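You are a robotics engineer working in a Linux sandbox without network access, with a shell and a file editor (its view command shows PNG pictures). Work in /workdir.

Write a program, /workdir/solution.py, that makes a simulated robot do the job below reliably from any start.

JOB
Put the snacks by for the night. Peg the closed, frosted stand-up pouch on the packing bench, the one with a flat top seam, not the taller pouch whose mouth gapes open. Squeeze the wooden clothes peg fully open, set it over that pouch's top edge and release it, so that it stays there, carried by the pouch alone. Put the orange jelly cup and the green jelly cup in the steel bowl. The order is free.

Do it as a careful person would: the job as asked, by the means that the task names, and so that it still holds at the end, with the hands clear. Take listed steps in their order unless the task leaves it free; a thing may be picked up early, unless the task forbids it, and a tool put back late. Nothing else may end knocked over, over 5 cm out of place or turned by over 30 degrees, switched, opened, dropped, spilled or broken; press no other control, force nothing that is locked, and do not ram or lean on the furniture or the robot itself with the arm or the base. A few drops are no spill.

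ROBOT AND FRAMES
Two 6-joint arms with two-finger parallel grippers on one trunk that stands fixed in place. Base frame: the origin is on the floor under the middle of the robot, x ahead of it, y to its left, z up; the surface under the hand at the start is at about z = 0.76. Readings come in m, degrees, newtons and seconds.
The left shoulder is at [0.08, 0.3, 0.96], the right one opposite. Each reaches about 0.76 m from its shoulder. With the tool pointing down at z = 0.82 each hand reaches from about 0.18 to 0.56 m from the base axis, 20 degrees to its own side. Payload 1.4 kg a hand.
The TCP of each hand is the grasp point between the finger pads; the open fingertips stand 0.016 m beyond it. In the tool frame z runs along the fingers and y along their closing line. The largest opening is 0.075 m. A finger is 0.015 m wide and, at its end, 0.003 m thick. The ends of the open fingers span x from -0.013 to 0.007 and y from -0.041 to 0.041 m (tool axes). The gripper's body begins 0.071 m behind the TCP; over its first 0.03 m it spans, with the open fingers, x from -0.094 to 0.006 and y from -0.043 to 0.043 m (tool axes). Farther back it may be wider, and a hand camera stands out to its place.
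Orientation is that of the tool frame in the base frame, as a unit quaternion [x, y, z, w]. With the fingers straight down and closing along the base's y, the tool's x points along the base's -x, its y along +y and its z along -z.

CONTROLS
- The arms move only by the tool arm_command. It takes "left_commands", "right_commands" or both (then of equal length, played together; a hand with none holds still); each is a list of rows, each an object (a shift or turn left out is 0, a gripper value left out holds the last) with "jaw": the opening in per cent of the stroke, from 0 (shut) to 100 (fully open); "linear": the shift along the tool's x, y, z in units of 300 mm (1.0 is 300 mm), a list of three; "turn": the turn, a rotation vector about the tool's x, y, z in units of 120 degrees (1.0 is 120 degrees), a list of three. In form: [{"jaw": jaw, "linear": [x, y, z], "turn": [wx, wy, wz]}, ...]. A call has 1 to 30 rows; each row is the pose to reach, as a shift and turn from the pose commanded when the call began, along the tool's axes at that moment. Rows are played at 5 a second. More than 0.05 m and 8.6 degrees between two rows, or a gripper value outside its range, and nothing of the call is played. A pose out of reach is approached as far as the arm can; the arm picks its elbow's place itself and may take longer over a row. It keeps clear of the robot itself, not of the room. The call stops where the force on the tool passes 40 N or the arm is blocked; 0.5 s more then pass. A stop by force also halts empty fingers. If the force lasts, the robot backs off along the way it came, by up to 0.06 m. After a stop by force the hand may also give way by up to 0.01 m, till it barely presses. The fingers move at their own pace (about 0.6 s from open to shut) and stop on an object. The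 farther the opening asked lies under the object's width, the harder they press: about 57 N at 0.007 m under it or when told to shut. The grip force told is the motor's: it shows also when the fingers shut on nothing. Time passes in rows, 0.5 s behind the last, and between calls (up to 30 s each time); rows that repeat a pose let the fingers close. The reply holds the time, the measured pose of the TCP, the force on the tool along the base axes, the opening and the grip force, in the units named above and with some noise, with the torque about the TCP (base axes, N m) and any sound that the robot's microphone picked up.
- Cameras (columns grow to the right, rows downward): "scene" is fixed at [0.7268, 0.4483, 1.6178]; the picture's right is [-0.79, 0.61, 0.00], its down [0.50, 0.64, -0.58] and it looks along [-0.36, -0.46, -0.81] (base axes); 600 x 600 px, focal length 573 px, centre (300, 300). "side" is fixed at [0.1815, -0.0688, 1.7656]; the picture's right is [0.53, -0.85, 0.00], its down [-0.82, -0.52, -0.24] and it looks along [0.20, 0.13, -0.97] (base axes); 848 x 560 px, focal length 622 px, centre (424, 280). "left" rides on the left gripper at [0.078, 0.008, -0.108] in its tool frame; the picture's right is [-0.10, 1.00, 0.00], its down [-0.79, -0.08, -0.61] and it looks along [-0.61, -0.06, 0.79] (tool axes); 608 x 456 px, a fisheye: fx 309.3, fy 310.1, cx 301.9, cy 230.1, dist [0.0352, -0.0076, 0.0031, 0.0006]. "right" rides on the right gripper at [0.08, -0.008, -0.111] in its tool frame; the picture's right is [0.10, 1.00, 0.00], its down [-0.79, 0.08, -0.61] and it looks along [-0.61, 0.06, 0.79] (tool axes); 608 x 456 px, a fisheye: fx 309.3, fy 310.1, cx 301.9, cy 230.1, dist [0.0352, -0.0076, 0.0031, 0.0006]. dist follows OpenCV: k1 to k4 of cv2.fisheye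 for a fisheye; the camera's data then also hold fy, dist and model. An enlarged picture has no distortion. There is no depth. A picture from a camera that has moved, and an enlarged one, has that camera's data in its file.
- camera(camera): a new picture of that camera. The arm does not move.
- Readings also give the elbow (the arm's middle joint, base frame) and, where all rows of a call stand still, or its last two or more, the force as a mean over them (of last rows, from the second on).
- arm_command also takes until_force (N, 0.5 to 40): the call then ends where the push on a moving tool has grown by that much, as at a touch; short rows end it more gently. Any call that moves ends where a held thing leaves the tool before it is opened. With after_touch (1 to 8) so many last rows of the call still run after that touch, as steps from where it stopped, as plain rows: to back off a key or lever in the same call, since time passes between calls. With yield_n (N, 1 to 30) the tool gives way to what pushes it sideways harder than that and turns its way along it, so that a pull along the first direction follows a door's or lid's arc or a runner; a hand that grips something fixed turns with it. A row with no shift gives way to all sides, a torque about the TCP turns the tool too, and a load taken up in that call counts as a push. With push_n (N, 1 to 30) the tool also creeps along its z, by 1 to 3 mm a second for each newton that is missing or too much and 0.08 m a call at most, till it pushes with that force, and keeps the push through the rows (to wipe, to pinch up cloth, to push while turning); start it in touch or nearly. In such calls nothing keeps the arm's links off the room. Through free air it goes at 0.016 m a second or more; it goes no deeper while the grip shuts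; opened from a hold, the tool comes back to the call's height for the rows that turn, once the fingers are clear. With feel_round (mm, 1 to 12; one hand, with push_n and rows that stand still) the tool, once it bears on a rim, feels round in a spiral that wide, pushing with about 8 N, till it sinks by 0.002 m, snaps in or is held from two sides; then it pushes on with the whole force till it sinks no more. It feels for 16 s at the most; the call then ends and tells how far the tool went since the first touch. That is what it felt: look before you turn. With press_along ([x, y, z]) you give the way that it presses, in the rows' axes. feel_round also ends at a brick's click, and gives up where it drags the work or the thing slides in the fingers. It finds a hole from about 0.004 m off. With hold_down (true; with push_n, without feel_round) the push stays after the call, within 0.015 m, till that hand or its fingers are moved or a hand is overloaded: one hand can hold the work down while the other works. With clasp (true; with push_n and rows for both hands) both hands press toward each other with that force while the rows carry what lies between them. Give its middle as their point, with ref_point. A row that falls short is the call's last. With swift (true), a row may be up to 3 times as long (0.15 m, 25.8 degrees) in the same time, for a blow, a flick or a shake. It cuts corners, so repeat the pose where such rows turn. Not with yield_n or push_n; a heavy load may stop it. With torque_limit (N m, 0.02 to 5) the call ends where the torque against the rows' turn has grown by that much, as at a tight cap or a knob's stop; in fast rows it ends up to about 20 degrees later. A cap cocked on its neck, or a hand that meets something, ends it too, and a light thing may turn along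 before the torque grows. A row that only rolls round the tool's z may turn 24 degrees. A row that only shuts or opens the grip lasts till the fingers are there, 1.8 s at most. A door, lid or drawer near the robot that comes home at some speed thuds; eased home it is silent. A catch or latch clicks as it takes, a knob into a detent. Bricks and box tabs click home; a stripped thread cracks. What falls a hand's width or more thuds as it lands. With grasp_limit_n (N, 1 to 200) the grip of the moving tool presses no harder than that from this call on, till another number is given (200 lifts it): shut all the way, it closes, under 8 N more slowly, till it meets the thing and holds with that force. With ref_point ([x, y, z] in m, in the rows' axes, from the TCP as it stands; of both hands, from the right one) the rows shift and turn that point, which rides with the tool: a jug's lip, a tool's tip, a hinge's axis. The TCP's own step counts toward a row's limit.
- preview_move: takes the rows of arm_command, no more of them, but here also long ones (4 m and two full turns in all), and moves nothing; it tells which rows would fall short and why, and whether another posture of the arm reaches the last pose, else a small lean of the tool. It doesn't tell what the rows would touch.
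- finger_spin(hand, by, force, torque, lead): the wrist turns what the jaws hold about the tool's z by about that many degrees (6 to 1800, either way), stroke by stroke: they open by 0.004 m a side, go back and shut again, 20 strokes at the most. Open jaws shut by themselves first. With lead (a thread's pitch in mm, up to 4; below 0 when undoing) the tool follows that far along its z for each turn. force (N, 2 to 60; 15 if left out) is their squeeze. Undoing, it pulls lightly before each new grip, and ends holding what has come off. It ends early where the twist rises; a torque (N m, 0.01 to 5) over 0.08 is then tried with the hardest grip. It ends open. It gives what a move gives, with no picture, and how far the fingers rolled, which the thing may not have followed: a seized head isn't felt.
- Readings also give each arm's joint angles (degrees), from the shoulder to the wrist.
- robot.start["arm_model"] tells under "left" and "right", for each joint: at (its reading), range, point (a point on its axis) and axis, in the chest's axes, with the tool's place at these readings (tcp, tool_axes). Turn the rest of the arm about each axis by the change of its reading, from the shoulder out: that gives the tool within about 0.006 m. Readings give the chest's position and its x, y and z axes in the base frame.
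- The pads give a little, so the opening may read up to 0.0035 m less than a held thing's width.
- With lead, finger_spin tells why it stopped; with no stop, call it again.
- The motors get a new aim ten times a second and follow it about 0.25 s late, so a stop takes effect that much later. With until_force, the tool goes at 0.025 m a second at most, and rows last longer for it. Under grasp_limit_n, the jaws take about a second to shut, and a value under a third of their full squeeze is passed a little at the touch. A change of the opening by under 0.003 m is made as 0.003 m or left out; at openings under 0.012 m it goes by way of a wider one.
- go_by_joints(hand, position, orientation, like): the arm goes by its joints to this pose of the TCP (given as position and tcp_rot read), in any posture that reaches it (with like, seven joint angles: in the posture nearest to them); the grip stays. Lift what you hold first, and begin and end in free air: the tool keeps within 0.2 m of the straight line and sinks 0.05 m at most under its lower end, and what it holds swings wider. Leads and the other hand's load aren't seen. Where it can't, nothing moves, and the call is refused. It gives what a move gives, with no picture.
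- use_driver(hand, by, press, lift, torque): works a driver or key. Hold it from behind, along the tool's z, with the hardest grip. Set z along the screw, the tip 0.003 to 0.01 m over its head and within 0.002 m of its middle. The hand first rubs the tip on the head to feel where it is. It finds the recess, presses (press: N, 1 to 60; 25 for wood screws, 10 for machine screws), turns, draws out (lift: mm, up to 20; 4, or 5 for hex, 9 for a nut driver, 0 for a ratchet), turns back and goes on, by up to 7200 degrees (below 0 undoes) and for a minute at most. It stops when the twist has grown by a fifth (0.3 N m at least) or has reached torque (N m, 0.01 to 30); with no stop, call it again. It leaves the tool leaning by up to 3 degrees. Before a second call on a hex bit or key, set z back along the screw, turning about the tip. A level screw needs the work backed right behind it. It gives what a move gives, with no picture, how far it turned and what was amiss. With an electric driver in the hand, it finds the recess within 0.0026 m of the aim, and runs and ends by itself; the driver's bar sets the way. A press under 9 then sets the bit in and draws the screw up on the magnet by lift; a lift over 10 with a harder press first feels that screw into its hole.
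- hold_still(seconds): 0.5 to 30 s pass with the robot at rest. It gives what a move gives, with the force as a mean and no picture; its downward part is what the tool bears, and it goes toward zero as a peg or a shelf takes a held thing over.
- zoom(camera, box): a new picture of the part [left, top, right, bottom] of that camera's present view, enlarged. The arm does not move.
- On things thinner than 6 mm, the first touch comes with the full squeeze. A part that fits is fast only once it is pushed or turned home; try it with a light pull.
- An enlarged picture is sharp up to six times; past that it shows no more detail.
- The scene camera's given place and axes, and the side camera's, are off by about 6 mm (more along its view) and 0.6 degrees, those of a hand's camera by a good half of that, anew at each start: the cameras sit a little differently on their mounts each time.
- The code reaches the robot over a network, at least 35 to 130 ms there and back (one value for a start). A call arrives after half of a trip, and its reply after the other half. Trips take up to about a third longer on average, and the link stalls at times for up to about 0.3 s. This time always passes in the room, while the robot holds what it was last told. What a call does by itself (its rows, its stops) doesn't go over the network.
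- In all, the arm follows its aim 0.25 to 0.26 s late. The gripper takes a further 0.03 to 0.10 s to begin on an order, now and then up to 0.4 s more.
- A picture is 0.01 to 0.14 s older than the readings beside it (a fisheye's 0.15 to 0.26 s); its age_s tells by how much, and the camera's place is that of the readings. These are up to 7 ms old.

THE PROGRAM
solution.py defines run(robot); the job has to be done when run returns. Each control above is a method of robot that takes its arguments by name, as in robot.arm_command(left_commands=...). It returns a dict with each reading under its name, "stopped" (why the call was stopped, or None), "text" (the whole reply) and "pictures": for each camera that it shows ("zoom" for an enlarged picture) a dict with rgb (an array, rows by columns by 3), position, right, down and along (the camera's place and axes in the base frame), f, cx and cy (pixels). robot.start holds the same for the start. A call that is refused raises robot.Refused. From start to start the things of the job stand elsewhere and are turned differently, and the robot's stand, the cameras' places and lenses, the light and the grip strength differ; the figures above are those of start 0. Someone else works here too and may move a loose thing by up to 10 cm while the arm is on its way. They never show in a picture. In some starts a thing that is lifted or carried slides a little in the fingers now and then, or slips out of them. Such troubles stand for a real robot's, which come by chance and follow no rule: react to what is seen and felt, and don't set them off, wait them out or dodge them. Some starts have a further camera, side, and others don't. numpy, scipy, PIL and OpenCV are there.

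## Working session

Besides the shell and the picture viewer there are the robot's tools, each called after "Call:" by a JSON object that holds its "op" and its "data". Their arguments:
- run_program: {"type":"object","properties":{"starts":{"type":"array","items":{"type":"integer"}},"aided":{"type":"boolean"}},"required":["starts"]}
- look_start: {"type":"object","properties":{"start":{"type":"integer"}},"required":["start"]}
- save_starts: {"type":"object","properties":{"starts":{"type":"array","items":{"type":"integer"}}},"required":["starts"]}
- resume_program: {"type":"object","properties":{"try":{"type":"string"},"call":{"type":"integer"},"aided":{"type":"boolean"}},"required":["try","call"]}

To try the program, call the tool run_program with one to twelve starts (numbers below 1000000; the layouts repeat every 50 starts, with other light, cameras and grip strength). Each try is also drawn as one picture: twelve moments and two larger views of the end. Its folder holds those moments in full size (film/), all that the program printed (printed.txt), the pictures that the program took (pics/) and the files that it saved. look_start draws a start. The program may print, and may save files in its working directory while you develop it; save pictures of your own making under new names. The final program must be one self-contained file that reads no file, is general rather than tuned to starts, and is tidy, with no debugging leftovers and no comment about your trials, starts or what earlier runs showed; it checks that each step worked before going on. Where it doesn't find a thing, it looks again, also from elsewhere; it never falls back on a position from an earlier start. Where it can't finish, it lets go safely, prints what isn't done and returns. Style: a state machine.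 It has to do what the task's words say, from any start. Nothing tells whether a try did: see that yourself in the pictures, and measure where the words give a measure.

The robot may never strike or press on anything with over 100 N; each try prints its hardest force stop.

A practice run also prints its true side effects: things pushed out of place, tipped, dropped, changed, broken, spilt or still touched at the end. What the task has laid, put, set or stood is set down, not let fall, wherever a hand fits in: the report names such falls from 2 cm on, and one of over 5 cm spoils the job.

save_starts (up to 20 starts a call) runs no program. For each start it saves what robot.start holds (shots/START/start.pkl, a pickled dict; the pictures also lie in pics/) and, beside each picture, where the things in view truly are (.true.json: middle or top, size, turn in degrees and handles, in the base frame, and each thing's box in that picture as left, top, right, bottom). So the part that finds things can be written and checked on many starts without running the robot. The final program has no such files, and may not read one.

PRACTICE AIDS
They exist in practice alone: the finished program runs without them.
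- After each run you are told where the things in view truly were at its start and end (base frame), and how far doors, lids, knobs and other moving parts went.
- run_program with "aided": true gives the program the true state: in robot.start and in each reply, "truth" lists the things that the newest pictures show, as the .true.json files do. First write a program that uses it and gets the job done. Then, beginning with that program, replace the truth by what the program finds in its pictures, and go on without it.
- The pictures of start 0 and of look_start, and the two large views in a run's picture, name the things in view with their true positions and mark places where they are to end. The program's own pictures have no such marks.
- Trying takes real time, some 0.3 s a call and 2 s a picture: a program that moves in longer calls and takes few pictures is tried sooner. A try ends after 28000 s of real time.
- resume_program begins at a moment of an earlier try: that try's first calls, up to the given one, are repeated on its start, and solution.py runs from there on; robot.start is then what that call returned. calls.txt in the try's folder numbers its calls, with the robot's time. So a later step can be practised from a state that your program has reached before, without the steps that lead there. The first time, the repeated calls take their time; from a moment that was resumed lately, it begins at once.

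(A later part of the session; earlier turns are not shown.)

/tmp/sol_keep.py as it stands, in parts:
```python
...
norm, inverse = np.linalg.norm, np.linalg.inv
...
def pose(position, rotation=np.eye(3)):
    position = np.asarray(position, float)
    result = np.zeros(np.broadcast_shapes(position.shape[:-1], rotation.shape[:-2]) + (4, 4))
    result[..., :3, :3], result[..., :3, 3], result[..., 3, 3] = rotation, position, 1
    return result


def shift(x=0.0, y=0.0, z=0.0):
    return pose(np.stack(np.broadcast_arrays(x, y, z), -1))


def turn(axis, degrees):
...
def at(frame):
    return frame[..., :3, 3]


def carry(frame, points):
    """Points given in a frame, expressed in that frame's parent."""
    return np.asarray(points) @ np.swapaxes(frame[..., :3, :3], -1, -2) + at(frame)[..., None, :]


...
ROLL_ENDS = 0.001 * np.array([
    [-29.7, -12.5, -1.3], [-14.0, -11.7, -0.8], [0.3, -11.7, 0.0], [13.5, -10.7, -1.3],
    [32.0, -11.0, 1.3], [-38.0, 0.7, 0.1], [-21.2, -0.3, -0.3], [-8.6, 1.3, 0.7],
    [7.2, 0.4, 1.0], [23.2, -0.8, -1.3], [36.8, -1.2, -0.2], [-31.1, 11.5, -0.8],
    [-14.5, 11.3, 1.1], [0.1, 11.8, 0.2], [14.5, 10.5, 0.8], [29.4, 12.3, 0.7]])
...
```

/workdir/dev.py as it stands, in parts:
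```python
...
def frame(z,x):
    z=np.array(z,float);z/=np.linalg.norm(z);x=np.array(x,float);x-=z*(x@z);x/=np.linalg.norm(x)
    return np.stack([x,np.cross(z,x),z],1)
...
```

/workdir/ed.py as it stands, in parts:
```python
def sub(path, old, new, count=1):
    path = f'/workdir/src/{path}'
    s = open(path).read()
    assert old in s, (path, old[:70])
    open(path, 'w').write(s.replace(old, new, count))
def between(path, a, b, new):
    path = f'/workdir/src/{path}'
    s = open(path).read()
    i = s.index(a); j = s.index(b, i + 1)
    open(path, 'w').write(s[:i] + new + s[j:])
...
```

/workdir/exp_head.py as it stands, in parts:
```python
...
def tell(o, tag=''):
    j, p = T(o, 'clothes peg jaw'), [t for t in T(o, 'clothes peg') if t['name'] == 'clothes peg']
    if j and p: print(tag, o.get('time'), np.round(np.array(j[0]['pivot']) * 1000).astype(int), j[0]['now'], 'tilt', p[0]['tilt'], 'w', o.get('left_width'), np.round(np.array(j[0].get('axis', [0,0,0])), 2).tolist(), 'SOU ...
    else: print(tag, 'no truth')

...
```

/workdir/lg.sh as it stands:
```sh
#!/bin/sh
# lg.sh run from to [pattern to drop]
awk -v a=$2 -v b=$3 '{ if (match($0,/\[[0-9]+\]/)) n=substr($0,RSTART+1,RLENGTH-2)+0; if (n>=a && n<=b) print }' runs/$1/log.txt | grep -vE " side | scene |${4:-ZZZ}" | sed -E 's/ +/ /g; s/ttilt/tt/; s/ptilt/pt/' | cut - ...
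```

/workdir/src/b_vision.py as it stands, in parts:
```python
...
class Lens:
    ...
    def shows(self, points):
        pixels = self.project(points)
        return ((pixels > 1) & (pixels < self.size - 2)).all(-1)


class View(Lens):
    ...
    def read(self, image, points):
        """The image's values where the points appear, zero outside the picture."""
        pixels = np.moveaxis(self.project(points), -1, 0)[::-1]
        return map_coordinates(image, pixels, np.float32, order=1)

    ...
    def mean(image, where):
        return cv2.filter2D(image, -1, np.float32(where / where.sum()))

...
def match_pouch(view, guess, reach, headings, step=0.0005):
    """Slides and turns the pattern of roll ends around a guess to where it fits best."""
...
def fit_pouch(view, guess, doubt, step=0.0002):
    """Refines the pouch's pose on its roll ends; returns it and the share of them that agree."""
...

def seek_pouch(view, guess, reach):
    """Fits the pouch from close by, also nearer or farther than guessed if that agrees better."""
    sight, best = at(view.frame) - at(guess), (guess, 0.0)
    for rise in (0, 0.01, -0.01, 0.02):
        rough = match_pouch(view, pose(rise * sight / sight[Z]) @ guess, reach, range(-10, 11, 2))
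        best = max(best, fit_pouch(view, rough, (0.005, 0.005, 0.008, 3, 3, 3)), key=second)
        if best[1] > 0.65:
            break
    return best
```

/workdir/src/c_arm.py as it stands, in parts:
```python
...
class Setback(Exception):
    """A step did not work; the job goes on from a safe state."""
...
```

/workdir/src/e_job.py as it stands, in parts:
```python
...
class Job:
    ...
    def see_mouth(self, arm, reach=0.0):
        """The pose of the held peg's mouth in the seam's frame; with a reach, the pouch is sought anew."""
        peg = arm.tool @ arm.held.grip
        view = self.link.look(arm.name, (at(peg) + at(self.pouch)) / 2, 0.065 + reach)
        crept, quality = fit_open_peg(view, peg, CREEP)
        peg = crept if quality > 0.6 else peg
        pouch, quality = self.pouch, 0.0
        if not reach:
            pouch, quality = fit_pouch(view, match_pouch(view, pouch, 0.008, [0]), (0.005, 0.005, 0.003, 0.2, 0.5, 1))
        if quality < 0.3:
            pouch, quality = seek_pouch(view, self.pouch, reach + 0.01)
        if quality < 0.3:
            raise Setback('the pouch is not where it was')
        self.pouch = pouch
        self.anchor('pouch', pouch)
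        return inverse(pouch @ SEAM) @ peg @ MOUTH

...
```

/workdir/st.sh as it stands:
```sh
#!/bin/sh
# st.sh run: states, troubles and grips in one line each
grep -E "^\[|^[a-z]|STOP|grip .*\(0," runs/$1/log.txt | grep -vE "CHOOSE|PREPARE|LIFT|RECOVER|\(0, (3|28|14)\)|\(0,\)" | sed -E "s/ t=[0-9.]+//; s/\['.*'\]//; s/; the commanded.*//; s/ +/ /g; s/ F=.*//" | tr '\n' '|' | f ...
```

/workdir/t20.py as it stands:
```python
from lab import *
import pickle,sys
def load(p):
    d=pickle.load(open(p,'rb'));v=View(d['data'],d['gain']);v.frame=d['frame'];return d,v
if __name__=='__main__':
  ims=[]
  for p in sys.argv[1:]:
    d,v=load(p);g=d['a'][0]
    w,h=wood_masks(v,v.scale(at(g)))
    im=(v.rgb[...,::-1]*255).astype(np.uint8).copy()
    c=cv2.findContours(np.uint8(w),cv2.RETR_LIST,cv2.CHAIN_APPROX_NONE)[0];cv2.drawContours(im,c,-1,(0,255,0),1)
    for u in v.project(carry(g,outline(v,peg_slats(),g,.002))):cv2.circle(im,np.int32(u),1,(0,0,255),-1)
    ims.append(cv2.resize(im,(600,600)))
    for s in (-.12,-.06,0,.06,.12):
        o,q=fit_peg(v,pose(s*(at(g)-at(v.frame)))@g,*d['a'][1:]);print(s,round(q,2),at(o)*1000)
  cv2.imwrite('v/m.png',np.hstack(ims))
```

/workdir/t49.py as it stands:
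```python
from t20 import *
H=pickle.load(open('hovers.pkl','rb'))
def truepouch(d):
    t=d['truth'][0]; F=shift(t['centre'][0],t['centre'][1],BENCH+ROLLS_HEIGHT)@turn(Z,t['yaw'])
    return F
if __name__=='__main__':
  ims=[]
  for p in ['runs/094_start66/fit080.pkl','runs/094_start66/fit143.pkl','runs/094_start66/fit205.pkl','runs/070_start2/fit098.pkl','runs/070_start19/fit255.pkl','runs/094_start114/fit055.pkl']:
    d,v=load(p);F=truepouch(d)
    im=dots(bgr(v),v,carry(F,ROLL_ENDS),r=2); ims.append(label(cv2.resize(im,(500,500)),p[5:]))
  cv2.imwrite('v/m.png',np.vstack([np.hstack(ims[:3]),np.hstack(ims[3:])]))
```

View /workdir/v/m.png

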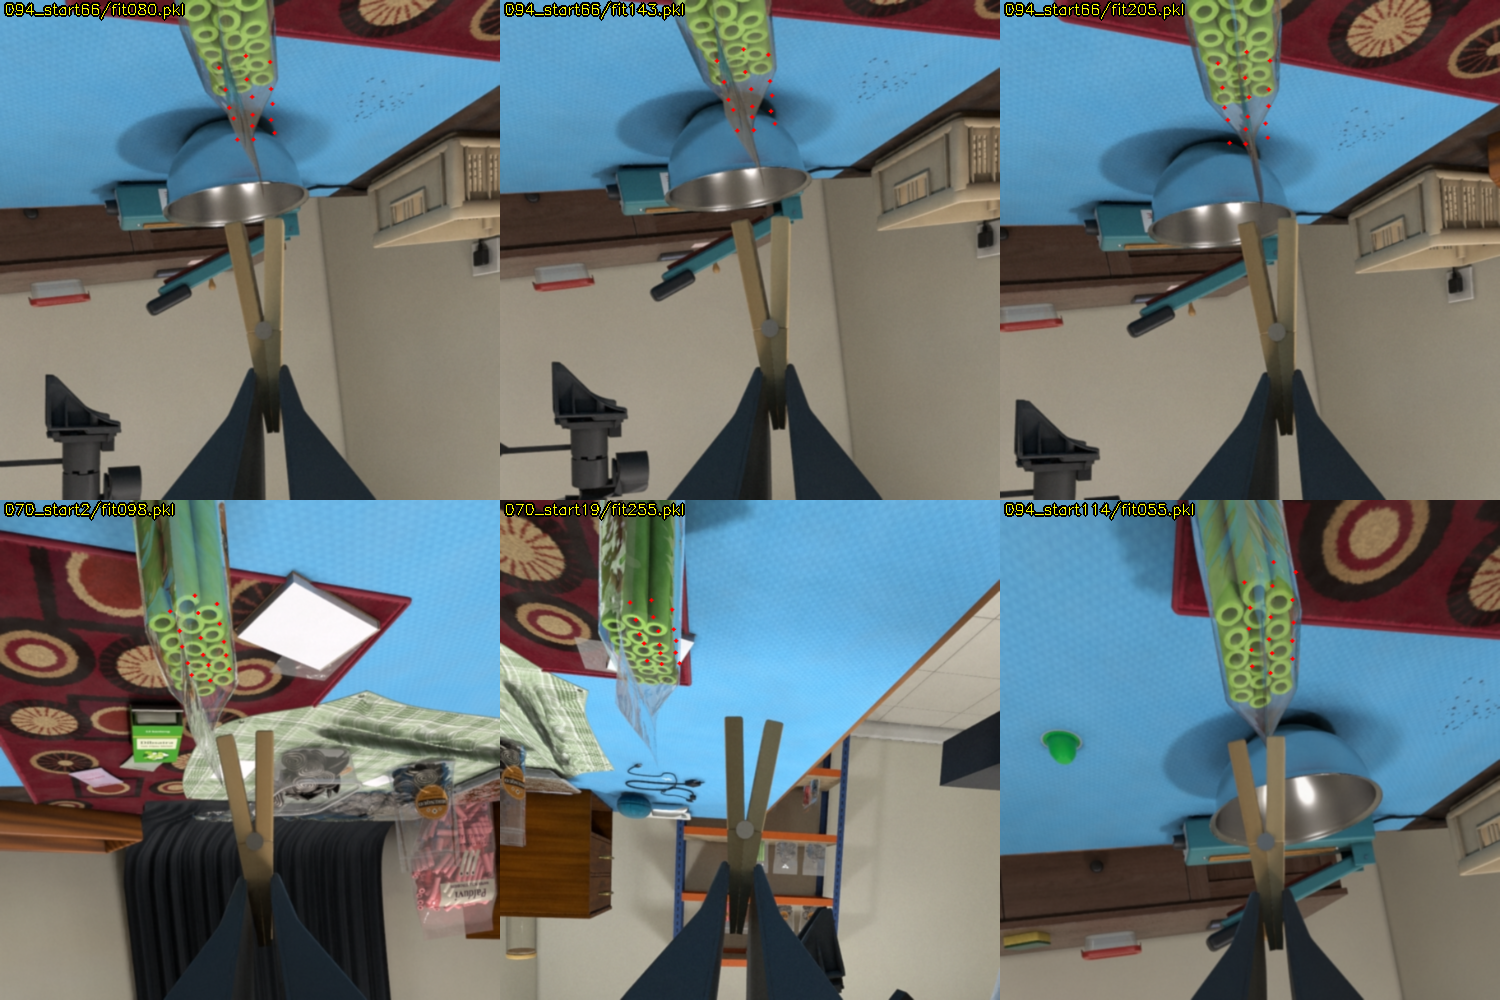

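```bash
cd /workdir; cat > t50.py <<'E'
from t49 import *
rng=np.random.default_rng(1)
def seek2(view,guess,reach):
    eye=at(view.frame); sight=eye-at(guess); res=[]
    for rise in (0,0.008,-0.008,0.016,-0.016,0.024,-0.024):
        rough=match_pouch(view,pose(rise*sight/sight[Z])@guess,reach,range(-10,11,2))
        o,q=fit_pouch(view,rough,(0.005,0.005,0.008,3,3,3))
        res.append((o,q,view.shows(carry(o,ROLL_ENDS)).mean(),rise))
    return res
def seek3(view,guess,reach):
    eye=at(view.frame); res=[]
    for pitch in (0,4,-4,8,-8):
      for far in (0,.015,-.015):
        g=view.frame@turn(X,pitch)@shift(z=far)@inverse(view.frame)@guess
        rough=match_pouch(view,g,reach,range(-10,11,2))
        o,q=fit_pouch(view,rough,(0.005,0.005,0.008,3,3,3))
        res.append((o,q,view.shows(carry(o,ROLL_ENDS)).mean(),(pitch,far)))
    return res
if __name__=='__main__':
  for p,q0,_ in H:
    if q0>.7 and rng.random()<.7: continue
    d,v=load(p);F=truepouch(d)
    if F[:3,X]@d['a'][0][:3,X]<0: F=F@turn(Z,180)
    g=shift(*rng.normal(0,.005,2))@F
    t=time.time();R=seek2(v,g,.04);t=time.time()-t
    b=max(R,key=second)
    R3=seek3(v,g,.04);b3=max(R3,key=second)
    print(p[5:],[int(r[1]*16) for r in R],'vis',int(b[2]*16),(at(b[0])-at(F))*1000,f'{t:.1f}s |',[int(r[1]*16) for r in R3],int(b3[2]*16),(at(b3[0])-at(F))*1000)
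E
python3 t50.py | cut -c1-200
```

```text
068_start4/fit064.pkl [15, 2, 15, 2, 14, 4, 14] vis 16 [-6.1 -1.4 -3.7] 5.2s | [15, 15, 14, 4, 14, 2, 3, 0, 3, 2, 2, 4, 0, 0, 0] 16 [-6.1 -1.4 -3.7]
069_start1/fit084.pkl [12, 12, 12, 12, 2, 3, 2] vis 16 [4.1 3.  5.6] 4.7s | [12, 12, 12, 5, 5, 5, 4, 2, 3, 2, 2, 2, 0, 0, 0] 16 [4.1 3.  5.6]
069_start1/fit106.pkl [12, 12, 12, 12, 5, 5, 3] vis 16 [4.5 3.9 5.3] 5.0s | [12, 12, 12, 2, 3, 4, 2, 2, 4, 0, 2, 0, 0, 0, 0] 16 [4.5 3.9 5.3]
069_start1/fit114.pkl [12, 12, 12, 12, 4, 5, 4] vis 16 [5.  2.8 4.8] 4.8s | [12, 12, 12, 2, 2, 5, 3, 2, 4, 0, 2, 0, 0, 0, 0] 16 [5.  2.8 4.8]
069_start1/fit156.pkl [3, 11, 2, 13, 2, 0, 2] vis 16 [5.  3.1 4.6] 4.7s | [3, 12, 11, 1, 5, 0, 3, 0, 3, 0, 0, 0, 0, 0, 0] 16 [4.9 3.3 4.7]
069_start13/fit086.pkl [14, 14, 14, 15, 4, 4, 2] vis 16 [-1.4 -4.5  3.4] 5.0s | [14, 16, 15, 3, 2, 2, 5, 14, 5, 4, 2, 3, 0, 0, 0] 16 [-0.9 -4.8  3. ]
070_start19/fit150.pkl [13, 12, 13, 13, 4, 13, 4] vis 16 [11.4 -1.5  4.5] 5.0s | [13, 13, 13, 3, 1, 3, 13, 13, 13, 3, 0, 0, 0, 0, 5] 16 [11.4 -1.5  4.5]
070_start19/fit170.pkl [11, 11, 10, 11, 3, 4, 5] vis 16 [8.9 4.6 7.7] 4.7s | [11, 11, 11, 5, 3, 0, 11, 11, 12, 2, 3, 0, 4, 0, 3] 16 [8.9 4.6 7.6]
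070_start19/fit174.pkl [14, 13, 12, 12, 3, 14, 3] vis 16 [11.8 -3.4  2.9] 5.0s | [14, 13, 12, 3, 3, 3, 13, 12, 13, 4, 2, 3, 0, 5, 0] 16 [11.8 -3.4  2.9]
070_start19/fit255.pkl [3, 14, 3, 14, 1, 14, 3] vis 16 [ 8.6  5.  10.9] 4.9s | [3, 5, 5, 3, 0, 3, 14, 14, 14, 0, 0, 0, 0, 0, 0] 16 [ 8.5  4.2 11.3]
070_start19/fit259.pkl [5, 14, 3, 14, 5, 14, 2] vis 16 [ 6.3  7.4 10.7] 4.7s | [5, 4, 4, 0, 5, 3, 2, 14, 4, 0, 0, 0, 0, 0, 3] 16 [ 6.2  6.5 11.1]
070_start19/fit263.pkl [4, 14, 3, 14, 2, 14, 0] vis 16 [ 6.6  7.7 11. ] 4.7s | [4, 2, 2, 0, 3, 0, 14, 14, 3, 0, 0, 0, 0, 0, 3] 16 [ 6.4  6.4 11.5]
070_start19/fit267.pkl [3, 14, 3, 14, 2, 14, 2] vis 16 [ 7.2  7.3 10.7] 4.3s | [3, 2, 5, 0, 4, 0, 14, 14, 14, 0, 0, 0, 0, 0, 0] 16 [ 7.   5.7 11.4]
070_start19/fit285.pkl [5, 16, 5, 16, 2, 16, 5] vis 16 [ 8.5  6.6 10.7] 4.5s | [5, 5, 5, 3, 3, 0, 5, 16, 5, 0, 0, 0, 0, 0, 0] 16 [ 8.3  5.5 11.2]
070_start19/fit289.pkl [5, 16, 3, 16, 3, 16, 3] vis 16 [ 6.   8.6 11. ] 4.9s | [5, 3, 5, 3, 4, 3, 5, 3, 5, 0, 1, 0, 0, 0, 0] 16 [13.2 30.1 -5.9]
070_start2/fit098.pkl [14, 14, 14, 14, 14, 4, 2] vis 16 [ 2.1 -3.7  5. ] 5.4s | [14, 14, 14, 4, 4, 3, 15, 15, 14, 3, 4, 4, 2, 2, 2] 16 [ 1.  -4.   5.7]
070_start2/fit102.pkl [16, 16, 15, 16, 15, 3, 12] vis 16 [ 3.9 -5.7  3.6] 4.4s | [16, 16, 15, 4, 4, 2, 16, 4, 4, 3, 3, 4, 3, 0, 0] 16 [ 3.9 -5.7  3.6]
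070_start2/fit106.pkl [15, 15, 15, 15, 15, 3, 12] vis 16 [ 4.5 -5.6  3. ] 4.5s | [15, 15, 15, 4, 2, 4, 15, 15, 15, 2, 3, 2, 3, 0, 3] 16 [ 4.5 -5.6  3. ]
070_start2/fit110.pkl [15, 15, 15, 15, 4, 3, 11] vis 16 [ 3.4 -5.8  3.7] 4.5s | [15, 15, 15, 4, 4, 2, 15, 14, 15, 4, 4, 3, 0, 0, 0] 16 [ 3.4 -5.8  3.7]
070_start2/fit130.pkl [16, 16, 16, 16, 15, 5, 14] vis 16 [ 4.6 -3.5  3.6] 4.5s | [16, 16, 16, 3, 3, 4, 3, 16, 4, 1, 4, 0, 0, 0, 0] 16 [ 4.6 -3.5  3.6]
070_start2/fit134.pkl [16, 16, 16, 16, 16, 3, 12] vis 16 [ 2.5 -6.3  4.2] 4.2s | [16, 16, 16, 5, 3, 2, 16, 16, 4, 4, 3, 0, 0, 0, 2] 16 [ 2.5 -6.3  4.2]
070_start2/fit138.pkl [16, 16, 16, 16, 16, 4, 5] vis 16 [ 1.  -6.5  5.1] 4.3s | [16, 16, 16, 5, 4, 4, 16, 4, 16, 3, 3, 4, 3, 0, 3] 16 [ 1.  -6.5  5.1]
070_start2/fit142.pkl [16, 16, 16, 16, 16, 3, 4] vis 16 [ 0.8 -6.7  5.2] 4.4s | [16, 16, 16, 2, 4, 2, 16, 5, 16, 3, 4, 3, 0, 0, 0] 16 [ 0.8 -6.7  5.2]
070_start2/fit160.pkl [15, 15, 15, 15, 15, 3, 2] vis 16 [ 0.6 -5.4  5.5] 4.2s | [15, 15, 15, 2, 4, 3, 15, 15, 15, 4, 4, 2, 2, 0, 0] 16 [ 0.6 -5.4  5.5]
070_start2/fit164.pkl [15, 16, 15, 16, 15, 16, 3] vis 16 [-0.6 -6.8  5.8] 4.6s | [15, 16, 15, 2, 3, 2, 16, 2, 16, 2, 4, 2, 0, 0, 0] 16 [ 0.4 -6.6  5.2]
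070_start2/fit168.pkl [15, 15, 15, 15, 5, 15, 4] vis 16 [-0.8 -7.2  6. ] 3.0s | [15, 15, 15, 3, 4, 2, 15, 4, 15, 3, 5, 3, 0, 0, 0] 16 [-0.8 -7.2  6. ]
070_start2/fit172.pkl [16, 16, 15, 16, 15, 16, 2] vis 16 [ 0.4 -6.9  5.6] 4.9s | [16, 16, 16, 2, 3, 4, 16, 4, 16, 3, 4, 4, 0, 0, 0] 16 [ 0.4 -6.9  5.6]
070_start2/fit190.pkl [16, 16, 16, 16, 3, 3, 3] vis 16 [ 1.8 -4.4  5.4] 4.1s | [16, 16, 16, 3, 3, 2, 16, 16, 16, 2, 4, 0, 0, 0, 0] 16 [ 1.8 -4.4  5.4]
070_start2/fit194.pkl [16, 16, 3, 16, 15, 3, 4] vis 16 [-1.  -7.   6.6] 4.4s | [16, 16, 16, 4, 3, 2, 16, 3, 16, 4, 4, 3, 0, 0, 0] 16 [-1.  -7.   6.6]
071_start19/fit116.pkl [15, 15, 15, 15, 2, 15, 5] vis 16 [10.1  4.4  6.7] 4.3s | [15, 14, 15, 1, 0, 4, 15, 15, 14, 2, 1, 0, 3, 0, 0] 16 [10.1  4.4  6.7]
071_start19/fit322.pkl [3, 16, 3, 16, 2, 16, 2] vis 16 [10.1  4.4  8.9] 2.9s | [3, 3, 3, 3, 1, 3, 16, 16, 16, 0, 3, 0, 0, 3, 3] 16 [10.   4.   9.1]
071_start5/fit084.pkl [13, 11, 12, 3, 12, 3, 11] vis 16 [-0.3  5.8 -4.5] 4.0s | [13, 11, 10, 11, 1, 11, 4, 0, 0, 0, 0, 2, 0, 0, 0] 16 [-0.3  5.8 -4.5]
075_start6/fit092.pkl [1, 0, 4, 0, 12, 0, 12] vis 13 [  1.8  10.1 -15.7] 2.8s | [1, 1, 4, 12, 12, 12, 0, 0, 0, 3, 4, 3, 0, 0, 0] 13 [  1.9  10.  -15.8]
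079_start14/fit048.pkl [3, 15, 1, 15, 2, 16, 4] vis 16 [-5.5 -3.3 12. ] 3.8s | [3, 3, 14, 4, 4, 3, 14, 15, 15, 3, 1, 0, 0, 0, 3] 16 [-5.4 -3.5 11.9]
086_start14/fit054.pkl [3, 15, 8, 16, 2, 16, 4] vis 16 [-5.  -4.6 11.1] 4.3s | [3, 2, 15, 5, 5, 4, 16, 16, 16, 4, 3, 3, 4, 4, 3] 16 [-5.2 -4.  11.4]
086_start18/fit048.pkl [3, 15, 4, 16, 2, 16, 3] vis 16 [-3.5  0.9  7.9] 4.7s | [3, 16, 16, 3, 3, 5, 16, 16, 16, 3, 3, 3, 3, 0, 3] 16 [-3.6  0.8  8. ]
093_start14/fit046.pkl [2, 15, 0, 15, 2, 16, 4] vis 16 [-5.2 -3.5 11.4] 4.5s | [2, 2, 14, 4, 4, 1, 15, 15, 14, 4, 2, 0, 4, 4, 4] 16 [-5.1 -3.7 11.3]
093_start18/fit044.pkl [4, 16, 2, 16, 3, 16, 3] vis 16 [-3.8  0.7  8.8] 4.6s | [4, 16, 1, 4, 4, 4, 16, 16, 16, 2, 5, 2, 0, 0, 3] 16 [-3.8  0.9  8.6]
093_start64/fit056.pkl [11, 11, 2, 11, 2, 13, 3] vis 16 [-6.3 -2.5 12.3] 4.7s | [11, 11, 11, 3, 3, 3, 11, 11, 11, 3, 2, 0, 2, 0, 4] 16 [-6.  -3.3 11.8]
094_start114/fit055.pkl [13, 14, 13, 14, 0, 15, 1] vis 16 [-6.3 -7.3 11.2] 4.6s | [13, 0, 1, 4, 4, 3, 14, 14, 14, 4, 2, 3, 4, 2, 4] 16 [-6.5 -7.  11.5]
094_start66/fit080.pkl [0, 0, 0, 0, 0, 0, 0] vis 16 [-5.1 21.   0. ] 2.3s | [0, 0, 0, 8, 9, 8, 0, 0, 0, 3, 3, 0, 0, 0, 0] 14 [ -9.2   6.9 -20.7]
094_start66/fit099.pkl [0, 0, 14, 0, 14, 0, 3] vis 16 [ -4.7   5.5 -19.9] 2.8s | [0, 0, 5, 15, 15, 15, 0, 0, 0, 4, 4, 0, 0, 0, 0] 16 [ -4.5   5.  -20.2]
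094_start66/fit124.pkl [0, 0, 0, 0, 9, 0, 3] vis 14 [ -9.3   7.3 -20.4] 2.7s | [0, 0, 0, 9, 8, 8, 0, 0, 0, 3, 4, 2, 0, 0, 0] 14 [ -9.5   7.6 -20.1]
094_start66/fit143.pkl [0, 0, 0, 0, 0, 0, 4] vis 14 [ 14.2 -21.8 -39.1] 2.3s | [0, 0, 0, 10, 10, 10, 0, 0, 0, 2, 3, 1, 0, 0, 0] 14 [ -9.7   7.  -20.8]
094_start66/fit186.pkl [0, 0, 0, 0, 0, 0, 4] vis 16 [ -3.4 -25.5 -29.9] 3.0s | [0, 0, 0, 8, 8, 8, 0, 0, 0, 4, 4, 2, 0, 0, 0] 14 [ -9.8   8.3 -19.5]
094_start66/fit205.pkl [0, 0, 5, 0, 4, 0, 14] vis 15 [ -4.9   5.8 -19.4] 3.2s | [0, 0, 4, 14, 14, 14, 0, 0, 0, 1, 4, 4, 0, 0, 0] 15 [ -5.1   6.1 -19.1]
```

```bash
cd /workdir; cat ed.py; cat > p1.py <<'E'
from ed import *
between(B,'def seek_pouch','\n\n\n\n\n','') if False else None
s=open(B).read()
i=s.index('def seek_pouch')
s=s[:i]+'''def seek_pouch(view, guess, reach):
    """Fits the pouch from close by; the camera may be pitched, nearer or farther than its readings tell."""
    best = guess, 0.0
    for farther, pitch in itertools.product((0, 0.015, -0.015), (0, -3.5, 3.5, -7, 7)):
        start = view.frame @ turn(X, pitch) @ shift(z=farther) @ inverse(view.frame) @ guess
        rough = match_pouch(view, start, reach, range(-10, 11, 2))
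        best = max(best, fit_pouch(view, rough, (0.005, 0.005, 0.008, 3, 3, 3)), key=second)
        if best[1] > 0.65:
            break
    return best


'''
open(B,'w').write(s)
sub(E,'''            pouch, quality = seek_pouch(view, self.pouch, reach + 0.01)
        if quality < 0.3:
            raise Setback('the pouch is not where it was')
''','''            pouch, quality = seek_pouch(view, self.pouch, reach + 0.01)
            if quality < 0.4:
                raise Setback('the pouch is not where it was')
''')
E
python3 p1.py; cat > t51.py <<'E'
from t49 import *
rng=np.random.default_rng(2)
for p,q0,_ in H:
    if q0>.7 and rng.random()<.7 or '070_start2/' in p and rng.random()<.8: continue
    d,v=load(p);F=truepouch(d)
    if F[:3,X]@d['a'][0][:3,X]<0: F=F@turn(Z,180)
    g=shift(*rng.normal(0,.007,2))@F
    t=time.time();o,q=seek_pouch(v,g,.04);t=time.time()-t
    print(p[5:],int(q*16),(at(o)-at(F))*1000,o[2,:2]*57.3,f'{t:.1f}s')
E
python3 t51.py
```

```text
def sub(path, old, new, count=1):
    path = f'/workdir/src/{path}'
    s = open(path).read()
    assert old in s, (path, old[:70])
    open(path, 'w').write(s.replace(old, new, count))
def between(path, a, b, new):
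    path = f'/workdir/src/{path}'
    s = open(path).read()
    i = s.index(a); j = s.index(b, i + 1)
    open(path, 'w').write(s[:i] + new + s[j:])
A, B, C, D, E, G = 'a_geometry.py', 'b_vision.py', 'c_arm.py', 'd_plan.py', 'e_job.py', 'z_debug.py'
068_start4/fit081.pkl 15 [-4.1 -2.4 -3.5] [ 0.  -1.4] 0.6s
069_start1/fit071.pkl 15 [ 3.7 -0.5  5.2] [0.1 2.1] 0.6s
069_start1/fit156.pkl 12 [4.8 3.5 4.8] [0.4 2.9] 1.3s
070_start19/fit103.pkl 12 [10.4  6.6 10.2] [ 0.1 -4.1] 0.6s
070_start19/fit150.pkl 13 [11.2 -0.7  5.1] [-0.6 -4.3] 0.6s
070_start19/fit170.pkl 10 [8.9 4.7 7.8] [ 0.4 -3.7] 2.7s
070_start19/fit174.pkl 13 [11.8 -3.4  2.9] [-1.1 -4.1] 0.6s
070_start19/fit255.pkl 14 [ 8.7  5.1 10.8] [ 1.  -3.2] 1.2s
070_start19/fit259.pkl 14 [ 6.3  7.5 10.7] [ 0.8 -3.2] 1.4s
070_start19/fit263.pkl 14 [ 6.6  7.6 11. ] [ 1.  -3.2] 1.3s
070_start19/fit267.pkl 14 [ 7.2  7.  10.8] [ 0.9 -3.2] 1.3s
070_start19/fit285.pkl 16 [ 8.3  5.4 11.2] [ 0.9 -2.9] 1.2s
070_start19/fit289.pkl 16 [ 6.   8.6 11. ] [ 0.9 -3.1] 1.5s
070_start2/fit160.pkl 15 [ 0.5 -5.4  5.5] [-1.   1.1] 0.6s
070_start2/fit164.pkl 15 [ 0.2 -6.7  5.4] [-1.1  1.1] 0.8s
071_start19/fit322.pkl 16 [10.   4.   9.1] [ 1.  -3.2] 1.4s
075_start6/fit092.pkl 12 [  1.6  10.2 -15.6] [-3.7  0.4] 1.6s
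075_start8/fit119.pkl 13 [-13.   -2.4  -8.6] [0.5 5. ] 0.6s
079_start14/fit048.pkl 15 [-5.4 -3.8 11.7] [-3.6  1.9] 1.4s
086_start14/fit054.pkl 16 [-5.1 -4.2 11.3] [-3.7  2.2] 1.3s
086_start17/fit067.pkl 14 [ -6.2  -7.9 -14.6] [-3.   3.8] 0.7s
086_start18/fit048.pkl 16 [-3.6  0.6  8.1] [0.9 1.1] 1.3s
093_start14/fit046.pkl 15 [-5.  -4.1 11. ] [-3.7  2. ] 1.3s
093_start18/fit044.pkl 16 [-3.7  1.2  8.4] [1.  1.2] 1.3s
093_start64/fit056.pkl 11 [-6.2 -2.9 12.1] [-3.4  2.4] 0.7s
094_start114/fit055.pkl 14 [-6.6 -6.9 11.6] [-3.6  2. ] 1.5s
094_start66/fit080.pkl 0 [-4.7 -5.7  0. ] [0. 0.] 1.1s
094_start66/fit099.pkl 15 [ -4.9   5.8 -19.7] [-4.6 -2.4] 1.6s
094_start66/fit124.pkl 0 [2.8 6.4 0. ] [0. 0.] 1.0s
094_start66/fit143.pkl 0 [ 4.5 17.2  0. ] [0. 0.] 1.0s
094_start66/fit186.pkl 0 [ 2.2 -3.2  0. ] [0. 0.] 0.9s
094_start66/fit205.pkl 3 [-18.2  11.2   1.5] [-6.2  8.6] 1.9sTraceback (most recent call last):
  File "/workdir/p1.py", line 3, in <module>
    s=open(B).read()
      ~~~~^^^
FileNotFoundError: [Errno 2] No such file or directory: 'b_vision.py'
```

```bash
cd /workdir; sed -i "s#open(B#open('src/'+B#g" p1.py; python3 p1.py && python3 t51.py | awk '{print}' | cut -c1-90
```

```text
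068_start4/fit081.pkl 15 [-4.1 -2.4 -3.5] [ 0.  -1.4] 0.6s
069_start1/fit071.pkl 15 [ 3.7 -0.5  5.2] [0.1 2.1] 0.6s
069_start1/fit156.pkl 12 [5.  3.2 4.6] [0.5 2.9] 3.2s
070_start19/fit103.pkl 12 [10.4  6.6 10.2] [ 0.1 -4.1] 0.6s
070_start19/fit150.pkl 13 [11.2 -0.7  5.1] [-0.6 -4.3] 0.7s
070_start19/fit170.pkl 11 [9.  4.5 7.6] [ 0.5 -3.3] 1.3s
070_start19/fit174.pkl 13 [11.8 -3.4  2.9] [-1.1 -4.1] 0.6s
070_start19/fit255.pkl 14 [ 8.6  4.5 11.1] [ 0.9 -3.2] 1.4s
070_start19/fit259.pkl 14 [ 6.3  7.3 10.7] [ 0.8 -3.1] 1.4s
070_start19/fit263.pkl 14 [ 6.4  6.2 11.6] [ 0.8 -3.3] 1.3s
070_start19/fit267.pkl 14 [ 7.1  6.4 11.1] [ 0.9 -3.2] 1.5s
070_start19/fit285.pkl 16 [ 8.3  5.6 11.2] [ 0.9 -2.9] 1.2s
070_start19/fit289.pkl 5 [  5.7 -12.4  14. ] [3.1 3.1] 8.9s
070_start2/fit160.pkl 15 [ 0.5 -5.4  5.5] [-1.   1.1] 0.6s
070_start2/fit164.pkl 15 [ 0.2 -6.7  5.4] [-1.1  1.1] 0.6s
071_start19/fit322.pkl 16 [10.1  4.2  9. ] [ 1.  -3.1] 1.3s
075_start6/fit092.pkl 12 [  1.8  10.  -15.7] [-3.6  0.3] 1.6s
075_start8/fit119.pkl 13 [-13.   -2.4  -8.6] [0.5 5. ] 0.6s
079_start14/fit048.pkl 15 [-5.4 -3.7 11.8] [-3.6  2. ] 1.2s
086_start14/fit054.pkl 16 [-5.1 -4.4 11.2] [-3.7  2.2] 1.3s
086_start17/fit067.pkl 14 [ -6.2  -7.9 -14.6] [-3.   3.8] 0.6s
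086_start18/fit048.pkl 15 [-3.6  0.7  8. ] [0.9 1.2] 1.2s
093_start14/fit046.pkl 14 [-5.2 -3.7 11.3] [-3.6  2. ] 1.3s
093_start18/fit044.pkl 16 [-3.8  0.8  8.6] [0.9 1.1] 1.4s
093_start64/fit056.pkl 11 [-6.2 -2.9 12.1] [-3.4  2.4] 0.8s
094_start114/fit055.pkl 14 [-6.6 -6.7 11.7] [-3.6  2. ] 1.3s
094_start66/fit080.pkl 9 [ -9.1   6.6 -21. ] [-5.2 -2.7] 6.0s
094_start66/fit099.pkl 14 [ -4.6   5.3 -20.1] [-4.4 -2.4] 1.5s
094_start66/fit124.pkl 10 [ -9.4   7.5 -20.3] [-5.6 -2.4] 5.8s
094_start66/fit143.pkl 10 [ -9.5   6.7 -21. ] [-5.2 -2.7] 6.0s
094_start66/fit186.pkl 8 [ -9.7   8.1 -19.6] [-5.4 -2.5] 6.2s
094_start66/fit205.pkl 14 [ -5.    5.8 -19.3] [-4.5 -2.4] 1.5s
```

```bash
cd /workdir; ./st.sh 094_start114; ./lg.sh 094_start114 40 330 "line|pouch q|peg q" 190 | grep -E "grip|HOVER|EASE|STRAD|FEEL|^[a-z]" | head -90
```

```text
[9] INSPECT None|[18] TAKE left| [29] grip right (0, 200) -> 0.009|[30] RELAY right|[43] INSPECT right|[52] TAKE left| [65] grip left (0, 200) -> 0.0078|[70] APPROACH left|[72] HOVER left|hover: the left arm cannot reach|[88] APPROACH left|[89] HOVER left|[104] FEEL_EDGE left|[131] STRADDLE left|[146] EASE left|[151] STRADDLE left|[161] HOVER left|[173] FEEL_EDGE left|feel_edge: the pouch's top edge is not to be felt|[222] INSPECT left|[232] TAKE left| [242] grip left (0, 200) -> 0.0075|[247] APPROACH left|[249] HOVER left|[265] FEEL_EDGE left|[284] STRADDLE left|[291] EASE left|[296] STRADDLE left|[301] EASE left| [303] grip left (0, 6) -> 0.0097|[307] STRADDLE left|[320] EASE left| [322] grip left (0, 6) -> 0.0099|[322] LET_GO left|[325] CHECK_PEG left|
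 [53] grip left (0.028,) -> 0.0281 F=0.1
 [65] grip left (0, 200) -> 0.0078 F=54.2 z=753.5
 [66] grip left (0, 28) -> 0.0081 F=28.9 z=753.4
 [67] grip left (0,) -> 0.0078 F=53.7 z=753.4
 [68] grip left (0, 28) -> 0.0081 F=28.6 z=753.6
 [69] grip left (0, 3) -> 0.0116 F=7.5 z=753.9
[72] t=106.1 HOVER ['peg'] left
 [73] grip left (0, 28) -> 0.0075 F=26.1 z=960.5
 [74] grip left (0,) -> 0.0072 F=53.9 z=959.8
 [75] grip left (0, 28) -> 0.0075 F=28.0 z=958.9
hover: the left arm cannot reach
 [83] grip left (0, 3) -> 0.0113 F=7.0 z=941.5
[89] t=132.3 HOVER ['peg'] left
 [90] grip left (0, 28) -> 0.0073 F=26.5 z=964.7
 [91] grip left (0,) -> 0.0072 F=54.0 z=964.8
 [92] grip left (0, 28) -> 0.0074 F=28.9 z=963.3
[104] t=150.5 FEEL_EDGE ['peg'] left
[131] t=239.1 STRADDLE ['peg'] left
[146] t=287.8 EASE ['peg'] left
 [147] grip left (0, 14) -> 0.0072 F=17.1 z=922.9
 [148] grip left (0, 28) -> 0.007 F=26.7 z=923.1
 [149] grip left (0,) -> 0.0067 F=53.9 z=922.5
 [150] grip left (0, 28) -> 0.0069 F=28.0 z=921.4
[151] t=293.9 STRADDLE ['peg'] left
[161] t=324.6 HOVER ['peg'] left
 [162] grip left (0, 28) -> 0.0037 F=25.8 z=954.5
 [163] grip left (0,) -> 0.0033 F=53.6 z=955.1
 [164] grip left (0, 28) -> 0.0036 F=28.9 z=954.8
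[173] t=335.5 FEEL_EDGE ['peg'] left
feel_edge: the pouch's top edge is not to be felt
 [206] grip left (0, 3) -> 0.0039 F=5.9 z=945.0
 [214] grip left (0.021,) -> 0.0208 F=0.2 z=751.2
 [233] grip left (0.028,) -> 0.0278 F=0.0
 [242] grip left (0, 200) -> 0.0075 F=54.1 z=752.1
 [243] grip left (0, 28) -> 0.0079 F=28.4 z=752.3
 [244] grip left (0,) -> 0.0075 F=54.5 z=752.3
 [245] grip left (0, 28) -> 0.0079 F=28.2 z=752.3
 [246] grip left (0, 3) -> 0.0114 F=6.6 z=752.6
[249] t=512.5 HOVER ['peg'] left
 [250] grip left (0, 28) -> 0.008 F=26.2 z=958.3
 [251] grip left (0,) -> 0.0076 F=54.3 z=958.3
 [252] grip left (0, 28) -> 0.0079 F=29.3 z=958.4
[265] t=531.2 FEEL_EDGE ['peg'] left
[284] t=592.0 STRADDLE ['peg'] left
[291] t=613.3 EASE ['peg'] left
 [292] grip left (0, 14) -> 0.0083 F=17.7 z=923.0
 [293] grip left (0, 28) -> 0.008 F=25.8 z=923.0
 [294] grip left (0,) -> 0.0077 F=54.1 z=922.9
 [295] grip left (0, 28) -> 0.008 F=29.4 z=923.0
[296] t=619.1 STRADDLE ['peg'] left
[301] t=632.9 EASE ['peg'] left
 [302] grip left (0, 14) -> 0.0083 F=17.2 z=924.6
 [303] grip left (0, 6) -> 0.0097 F=6.4 z=921.7
 [304] grip left (0, 28) -> 0.008 F=26.0 z=921.4
 [305] grip left (0,) -> 0.0077 F=54.3 z=920.9
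 [306] grip left (0, 28) -> 0.008 F=28.1 z=920.8
[307] t=639.9 STRADDLE ['peg'] left
[320] t=681.8 EASE ['peg'] left
 [321] grip left (0, 14) -> 0.0083 F=17.2 z=924.5
 [322] grip left (0, 6) -> 0.0099 F=6.6 z=924.9
 [323] grip left (0.021,) -> 0.0209 F=0.0 z=925.0
 [324] grip left (0.045,) -> 0.0449 F=0.1
```

```bash
cd /workdir; ./lg.sh 094_start114 72 90 "pouch q|peg q" 220 | head -30;  ./lg.sh 094_start114 146 176 "pouch q" 220 | head -60
```

```text
[72] t=106.1 HOVER ['peg'] left
 SOUND ['heard: thud']
 [73] grip left (0, 28) -> 0.0075 F=26.1 z=960.5
 [74] grip left (0,) -> 0.0072 F=53.9 z=959.8
 [75] grip left (0, 28) -> 0.0075 F=28.0 z=958.9
 [77] see_mouth [67.9 4.7 28.8] tip -3.4 lean -2.5 skew -1.0 w=0.0075 | pivot est [69.4 6.9 28.7] true [71. 7.3 27. ] jaw 12.0 pt 0
 [78] line left left [ 3.2 1.7 1.6 -0.3 0.1 -0.4] F=[-7.0, 0.8, -1.8] w=0.0075
 [79] line left left [-2.9 -0.9 -0.3 0.2 -0.2 0.2] F=[5.5, 0.2, 1.1] w=0.0075
 [80] line left left [ 0.7 0.7 -0.1 0.1 -0.1 0.1] F=[-7.3, 1.5, -3.3] w=0.0075
 [82] see_mouth [44.2 5.2 19. ] tip 0.1 lean -5.6 skew 0.1 w=0.0075 | pivot est [47.7 5.2 18.9] true [48.2 6. 19. ] jaw 12.0 pt 0
hover: the left arm cannot reach
[82] t=115.9 RECOVER ['peg'] left
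 [83] grip left (0, 3) -> 0.0113 F=7.0 z=941.5
[84] t=124.5 CHOOSE ['peg'] left
[88] t=124.5 APPROACH ['peg'] left
[89] t=132.3 HOVER ['peg'] left
 SOUND ['heard: thud']
 [90] grip left (0, 28) -> 0.0073 F=26.5 z=964.7
 [146] #105 left peg q=0.91 at [589.5 107. 959.3] err [-5.5 -1. 4.3] yaw -136.3 tt 101 intool [20.2 -0.6 26.2] up [-56.7 -8. 2.4]
 [146] see_mouth [38.2 -0.6 -1.5] tip -5.3 lean -4.4 skew 0.8 w=0.007 | pivot est [40.9 2.7 -1.8] true [45.1 2.2 -5. ] jaw 12.0 pt 0
 [146] dab [ 0. -0.5] -> [ -0.6 -1.5 923.6] edge 926.5
[146] t=287.8 EASE ['peg'] left
 [147] grip left (0, 14) -> 0.0072 F=17.1 z=922.9
 [148] grip left (0, 28) -> 0.007 F=26.7 z=923.1
 [149] grip left (0,) -> 0.0067 F=53.9 z=922.5
 [150] grip left (0, 28) -> 0.0069 F=28.0 z=921.4
 [151] #107 left peg q=0.92 at [589.3 109. 956.3] err [-6.7 1. 5.3] yaw -135.4 tt 101 intool [21.2 -0. 23.9] up [-56.9 -6.2 2.1]
[151] t=293.9 STRADDLE ['peg'] left
 [152] #108 left peg q=0.89 at [589.2 109.1 956.2] err [-6.8 1.1 5.2] yaw -134.0 tt 101 intool [21.3 -0. 23.9] up [-56.9 -6. 2.2]
 [152] see_mouth [41.7 -0.3 -6.3] tip -4.9 lean -2.4 skew 0.6 w=0.0069 | pivot est [43.2 2.7 -6.4] true [45.1 2.2 -8. ] jaw 12.0 pt 0
 [154] #110 left peg q=0.91 at [588.5 108.5 958.9] err [-7.5 0.5 3.9] yaw -133.0 tt 101 intool [21.9 -0.2 24.4] up [-56.9 -6.1 2.4]
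 [154] see_mouth [41.8 -0.7 -3.5] tip -4.9 lean -2.8 skew 0.4 w=0.0069 | pivot est [43.6 2.4 -3.7] true [45.2 1.5 -5. ] jaw 12.0 pt 0
 [154] dab [-0.2 -0.4] -> [ -0.7 -3.5 923.1] edge 926.5
 [156] #112 left peg q=0.93 at [588.3 109.5 962.4] err [-7.7 1.5 4.4] yaw -132.0 tt 101 intool [21.4 -1.2 23.8] up [-56.9 -6.1 2.4]
 [156] see_mouth [43.4 -1. 0.5] tip -4.9 lean -2.5 skew 0.5 w=0.0069 | pivot est [45. 2.1 0.4] true [45.2 1.5 -2. ] jaw 12.0 pt 0
 [156] dab [ 0. -0.7] -> [ -1. 0.5 926.6] edge 926.5
 [158] #114 left peg q=0.91 at [588. 108.9 960.6] err [-7. 0.9 3.6] yaw -132.8 tt 101 intool [21.7 -0.2 24.2] up [-56.9 -6.5 2.4]
 [158] see_mouth [41.5 -0.1 -1.3] tip -4.9 lean -2.9 skew 0.6 w=0.0069 | pivot est [43.4 3. -1.4] true [45.5 2.4 -3. ] jaw 12.0 pt 0
 [158] dab [0.4 0.7] -> [ -0.1 -1.3 924.8] edge 926.5
 [160] #116 left peg q=0.91 at [589.3 107.5 945.6] err [-5.7 -5.5 4.6] yaw -134.7 tt 101 intool [31.8 -0.2 34.6] up [-56.9 -6.4 2. ]
 [160] see_mouth [ 40.9 -1.8 -16.7] tip -4.3 lean -3.0 skew -1.4 w=0.0037 | pivot est [ 42.8 0.9 -16.8] true [ 50.2 0.8 -18. ] jaw 12.0 pt 0
 [161] line left left [-0.8 0.5 0.3 -0.1 -0.2 0.1] F=[-7.2, 0.1, -2.5] w=0.0037
[161] t=324.6 HOVER ['peg'] left
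 [162] grip left (0, 28) -> 0.0037 F=25.8 z=954.5
 [163] grip left (0,) -> 0.0033 F=53.6 z=955.1
 [164] grip left (0, 28) -> 0.0036 F=28.9 z=954.8
 [165] #118 left peg q=0.93 at [587.9 110.3 974.6] err [-6.1 -2.7 3.6] yaw -138.6 tt 101 intool [34.4 -0.9 33. ] up [-56.8 -7.5 1.6]
 [166] #119 left peg q=0.93 at [587.9 110.5 974.3] err [-6.1 -2.5 3.3] yaw -137.7 tt 101 intool [34.7 -0.8 33.1] up [-56.8 -7.3 1.6]
 [166] see_mouth [44.4 -1.6 12.4] tip -4.2 lean -3.9 skew 0.5 w=0.0036 | pivot est [46.8 1. 12.2] true [50.2 0.8 11. ] jaw 12.0 pt 0
 [167] line left left [-2.7 0.3 -1.1 -0.1 -0.6 0.2] F=[-12.2, 0.7, -4.3] w=0.0036
 [168] line left left [-0.5 -0.1 -1.5 0.1 -0. 0.3] F=[1.9, -0.4, 0.6] w=0.0036
 [169] #121 left peg q=0.94 at [580.9 111.9 979.5] err [-7.1 0.9 4.5] yaw -149.0 tt 100 intool [36.4 -0.3 29.9] up [-57. -5.6 0.4]
 [170] #122 left peg q=0.94 at [580.8 112.1 979.2] err [-7.2 1.1 4.2] yaw -148.6 tt 100 intool [36.7 -0.3 30. ] up [-57.1 -5.2 0.4]
 [170] see_mouth [49.2 5.3 16.5] tip -2.9 lean -1.7 skew -0.5 w=0.0036 | pivot est [50.2 7.2 16.5] true [50.3 7.1 15. ] jaw 12.0 pt 0
 [171] line left left [-0.2 0.8 -1.7 -0.5 -0.4 -0.1] F=[8.0, -0.9, 2.2] w=0.0036
 [172] #124 left peg q=0.94 at [579.7 109.4 974.3] err [-8.3 3.4 5.3] yaw -150.9 tt 99 intool [37.3 -0.4 28.1] up [-56.7 -8.3 0.2]
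 [173] #125 left peg q=0.94 at [579.8 109.6 974.1] err [-8.2 3.6 5.1] yaw -151.4 tt 99 intool [37.5 -0.2 28.2] up [-56.7 -8.4 0.1]
 [173] see_mouth [43.8 7.7 11. ] tip -2.3 lean -5.0 skew -1.2 w=0.0036 | pivot est [46.9 9.2 10.8] true [45.9 9.7 9. ] jaw 12.0 pt 0
[173] t=335.5 FEEL_EDGE ['peg'] left
 [174] #127 left peg q=0.94 at [579.8 109.6 974.3] err [-8.2 3.6 5.3] yaw -151.0 tt 99 intool [37.4 -0.2 28. ] up [-56.7 -8.1 0.2]
 [174] see_mouth [44.2 7.7 11.1] tip -2.4 lean -4.8 skew -1.4 w=0.0036 | pivot est [47.1 9.2 10.9] true [45.9 9.7 9. ] jaw 12.0 pt 0
 [176] #129 left peg q=0.94 at [581.3 109.1 971. ] err [-7.7 4.1 5. ] yaw -153.4 tt 99 intool [37.6 -0.2 28.1] up [-56.7 -8.4 -0.1]
 [176] see_mouth [42.5 6.7 8.7] tip -2.2 lean -5.1 skew -0.8 w=0.0036 | pivot est [45.7 8. 8.5] true [44.3 8.1 7. ] jaw 12.0 pt 0
 [176] dab [-1.7 7.1] -> [ 6.7 8.7 935.4] edge 926.5
```

```bash
cd /workdir; ./lg.sh 094_start114 176 206 "pouch q|peg q" 220 | sed -E 's/\| pivot est.*true/true/' | paste - - | cut -c1-220
```

```text
 [176] see_mouth [42.5 6.7 8.7] tip -2.2 lean -5.1 skew -0.8 w=0.0036 true [44.3 8.1 7. ] jaw 12.0 pt 0	 [176] dab [-1.7 7.1] -> [ 6.7 8.7 935.4] edge 926.5
 [178] see_mouth [42.6 6.1 7.7] tip -1.9 lean -5.4 skew -0.9 w=0.0036 true [44.3 8.1 6. ] jaw 12.0 pt 0	 [178] dab [-0.3 1.5] -> [ 6.1 7.7 934.4] edge 926.5
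 [180] see_mouth [42.6 6.3 7.6] tip -2.1 lean -5.4 skew -0.8 w=0.0036 true [45.2 7.8 6. ] jaw 12.0 pt 0	 [180] dab [-0.1 1.5] -> [ 6.3 7.6 934.8] edge 926.5
 [182] see_mouth [43. 6.4 5. ] tip -1.9 lean -5.3 skew -0.7 w=0.0036 true [45.2 7.8 4. ] jaw 12.0 pt 0	 [182] dab [-0.2 1.5] -> [ 6.4 5. 932.4] edge 926.5
 [184] see_mouth [43.8 6.8 1.9] tip -1.5 lean -5.0 skew -0.8 w=0.0036 true [45.2 7.8 0. ] jaw 12.0 pt 0	 [184] dab [-0.2 1.5] -> [ 6.8 1.9 928.7] edge 926.5
 [186] see_mouth [42.9 6.4 0.2] tip -2.0 lean -5.1 skew -0.0 w=0.0032 true [47.4 8.1 -1. ] jaw 12.0 pt 0	 [186] dab [-0.4 1.5] -> [ 6.4 0.2 927.6] edge 926.5
 [188] see_mouth [41.3 6.5 -0.2] tip -2.2 lean -5.0 skew -0.3 w=0.0032 true [48.1 6.8 -1. ] jaw 12.0 pt 0	 [188] dab [-0.2 1.5] -> [ 6.5 -0.2 927.6] edge 926.5
 [190] see_mouth [40.4 6.6 -1.7] tip -2.0 lean -5.6 skew 1.1 w=0.0032 true [48.9 7.3 -2. ] jaw 12.0 pt 0	 [190] dab [-0.2 1.5] -> [ 6.6 -1.7 926.7] edge 926.5
 [192] see_mouth [40.9 5. -5. ] tip -2.6 lean -6.4 skew 1.3 w=0.0033 true [56. 8.1 -5. ] jaw 12.0 pt 0	 [192] dab [-0.3 1.5] -> [ 5. -5. 923.6] edge 926.5
 [194] see_mouth [42.5 7.3 -4.2] tip -2.1 lean -5.0 skew 2.2 w=0.0033 true [56.3 9.1 -5. ] jaw 12.0 pt 0	 [194] dab [0.5 1.5] -> [ 7.3 -4.2 923.5] edge 926.5
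 [196] see_mouth [43.4 7.3 -6.5] tip -1.6 lean -4.9 skew 2.7 w=0.0033 true [56.3 9.1 -8. ] jaw 12.0 pt 0	 [196] dab [-0.7 1.5] -> [ 7.3 -6.5 920.6] edge 926.5
 [198] see_mouth [43.6 7. -8.9] tip -1.6 lean -4.5 skew 2.7 w=0.0033 true [ 57. 7.8 -10. ] jaw 12.0 pt 0	 [198] dab [-0.7 1.5] -> [ 7. -8.9 919.1] edge 926.5
 [200] see_mouth [43.3 6.8 -8.3] tip -1.4 lean -4.8 skew 2.6 w=0.0032 true [ 57. 7.8 -11. ] jaw 12.0 pt 0	 [200] dab [-0.5 1.5] -> [ 6.8 -8.3 917.6] edge 926.5
 [202] see_mouth [43.3 6.1 -8.2] tip -1.4 lean -4.7 skew 2.5 w=0.0032 true [56.7 6.8 -9. ] jaw 12.0 pt 0	 [202] dab [-0.4 1.5] -> [ 6.1 -8.2 919. ] edge 926.5
 [204] see_mouth [ 44.2 7.3 -10.4] tip -0.9 lean -4.3 skew 3.0 w=0.0032 true [ 57. 7.8 -14. ] jaw 12.0 pt 0	 [204] dab [-0. 1.5] -> [ 7.3 -10.4 913.9] edge 926.5
feel_edge: the pouch's top edge is not to be felt	[204] t=438.1 RECOVER ['peg'] left
 [205] line left left [ 0.8 0.1 2.4 0.2 0.2 -0.2] F=[-7.7, 0.8, -3.4] w=0.0032	 [206] grip left (0, 3) -> 0.0039 F=5.9 z=945.0
 [206] onto_bench left -2.83	
```

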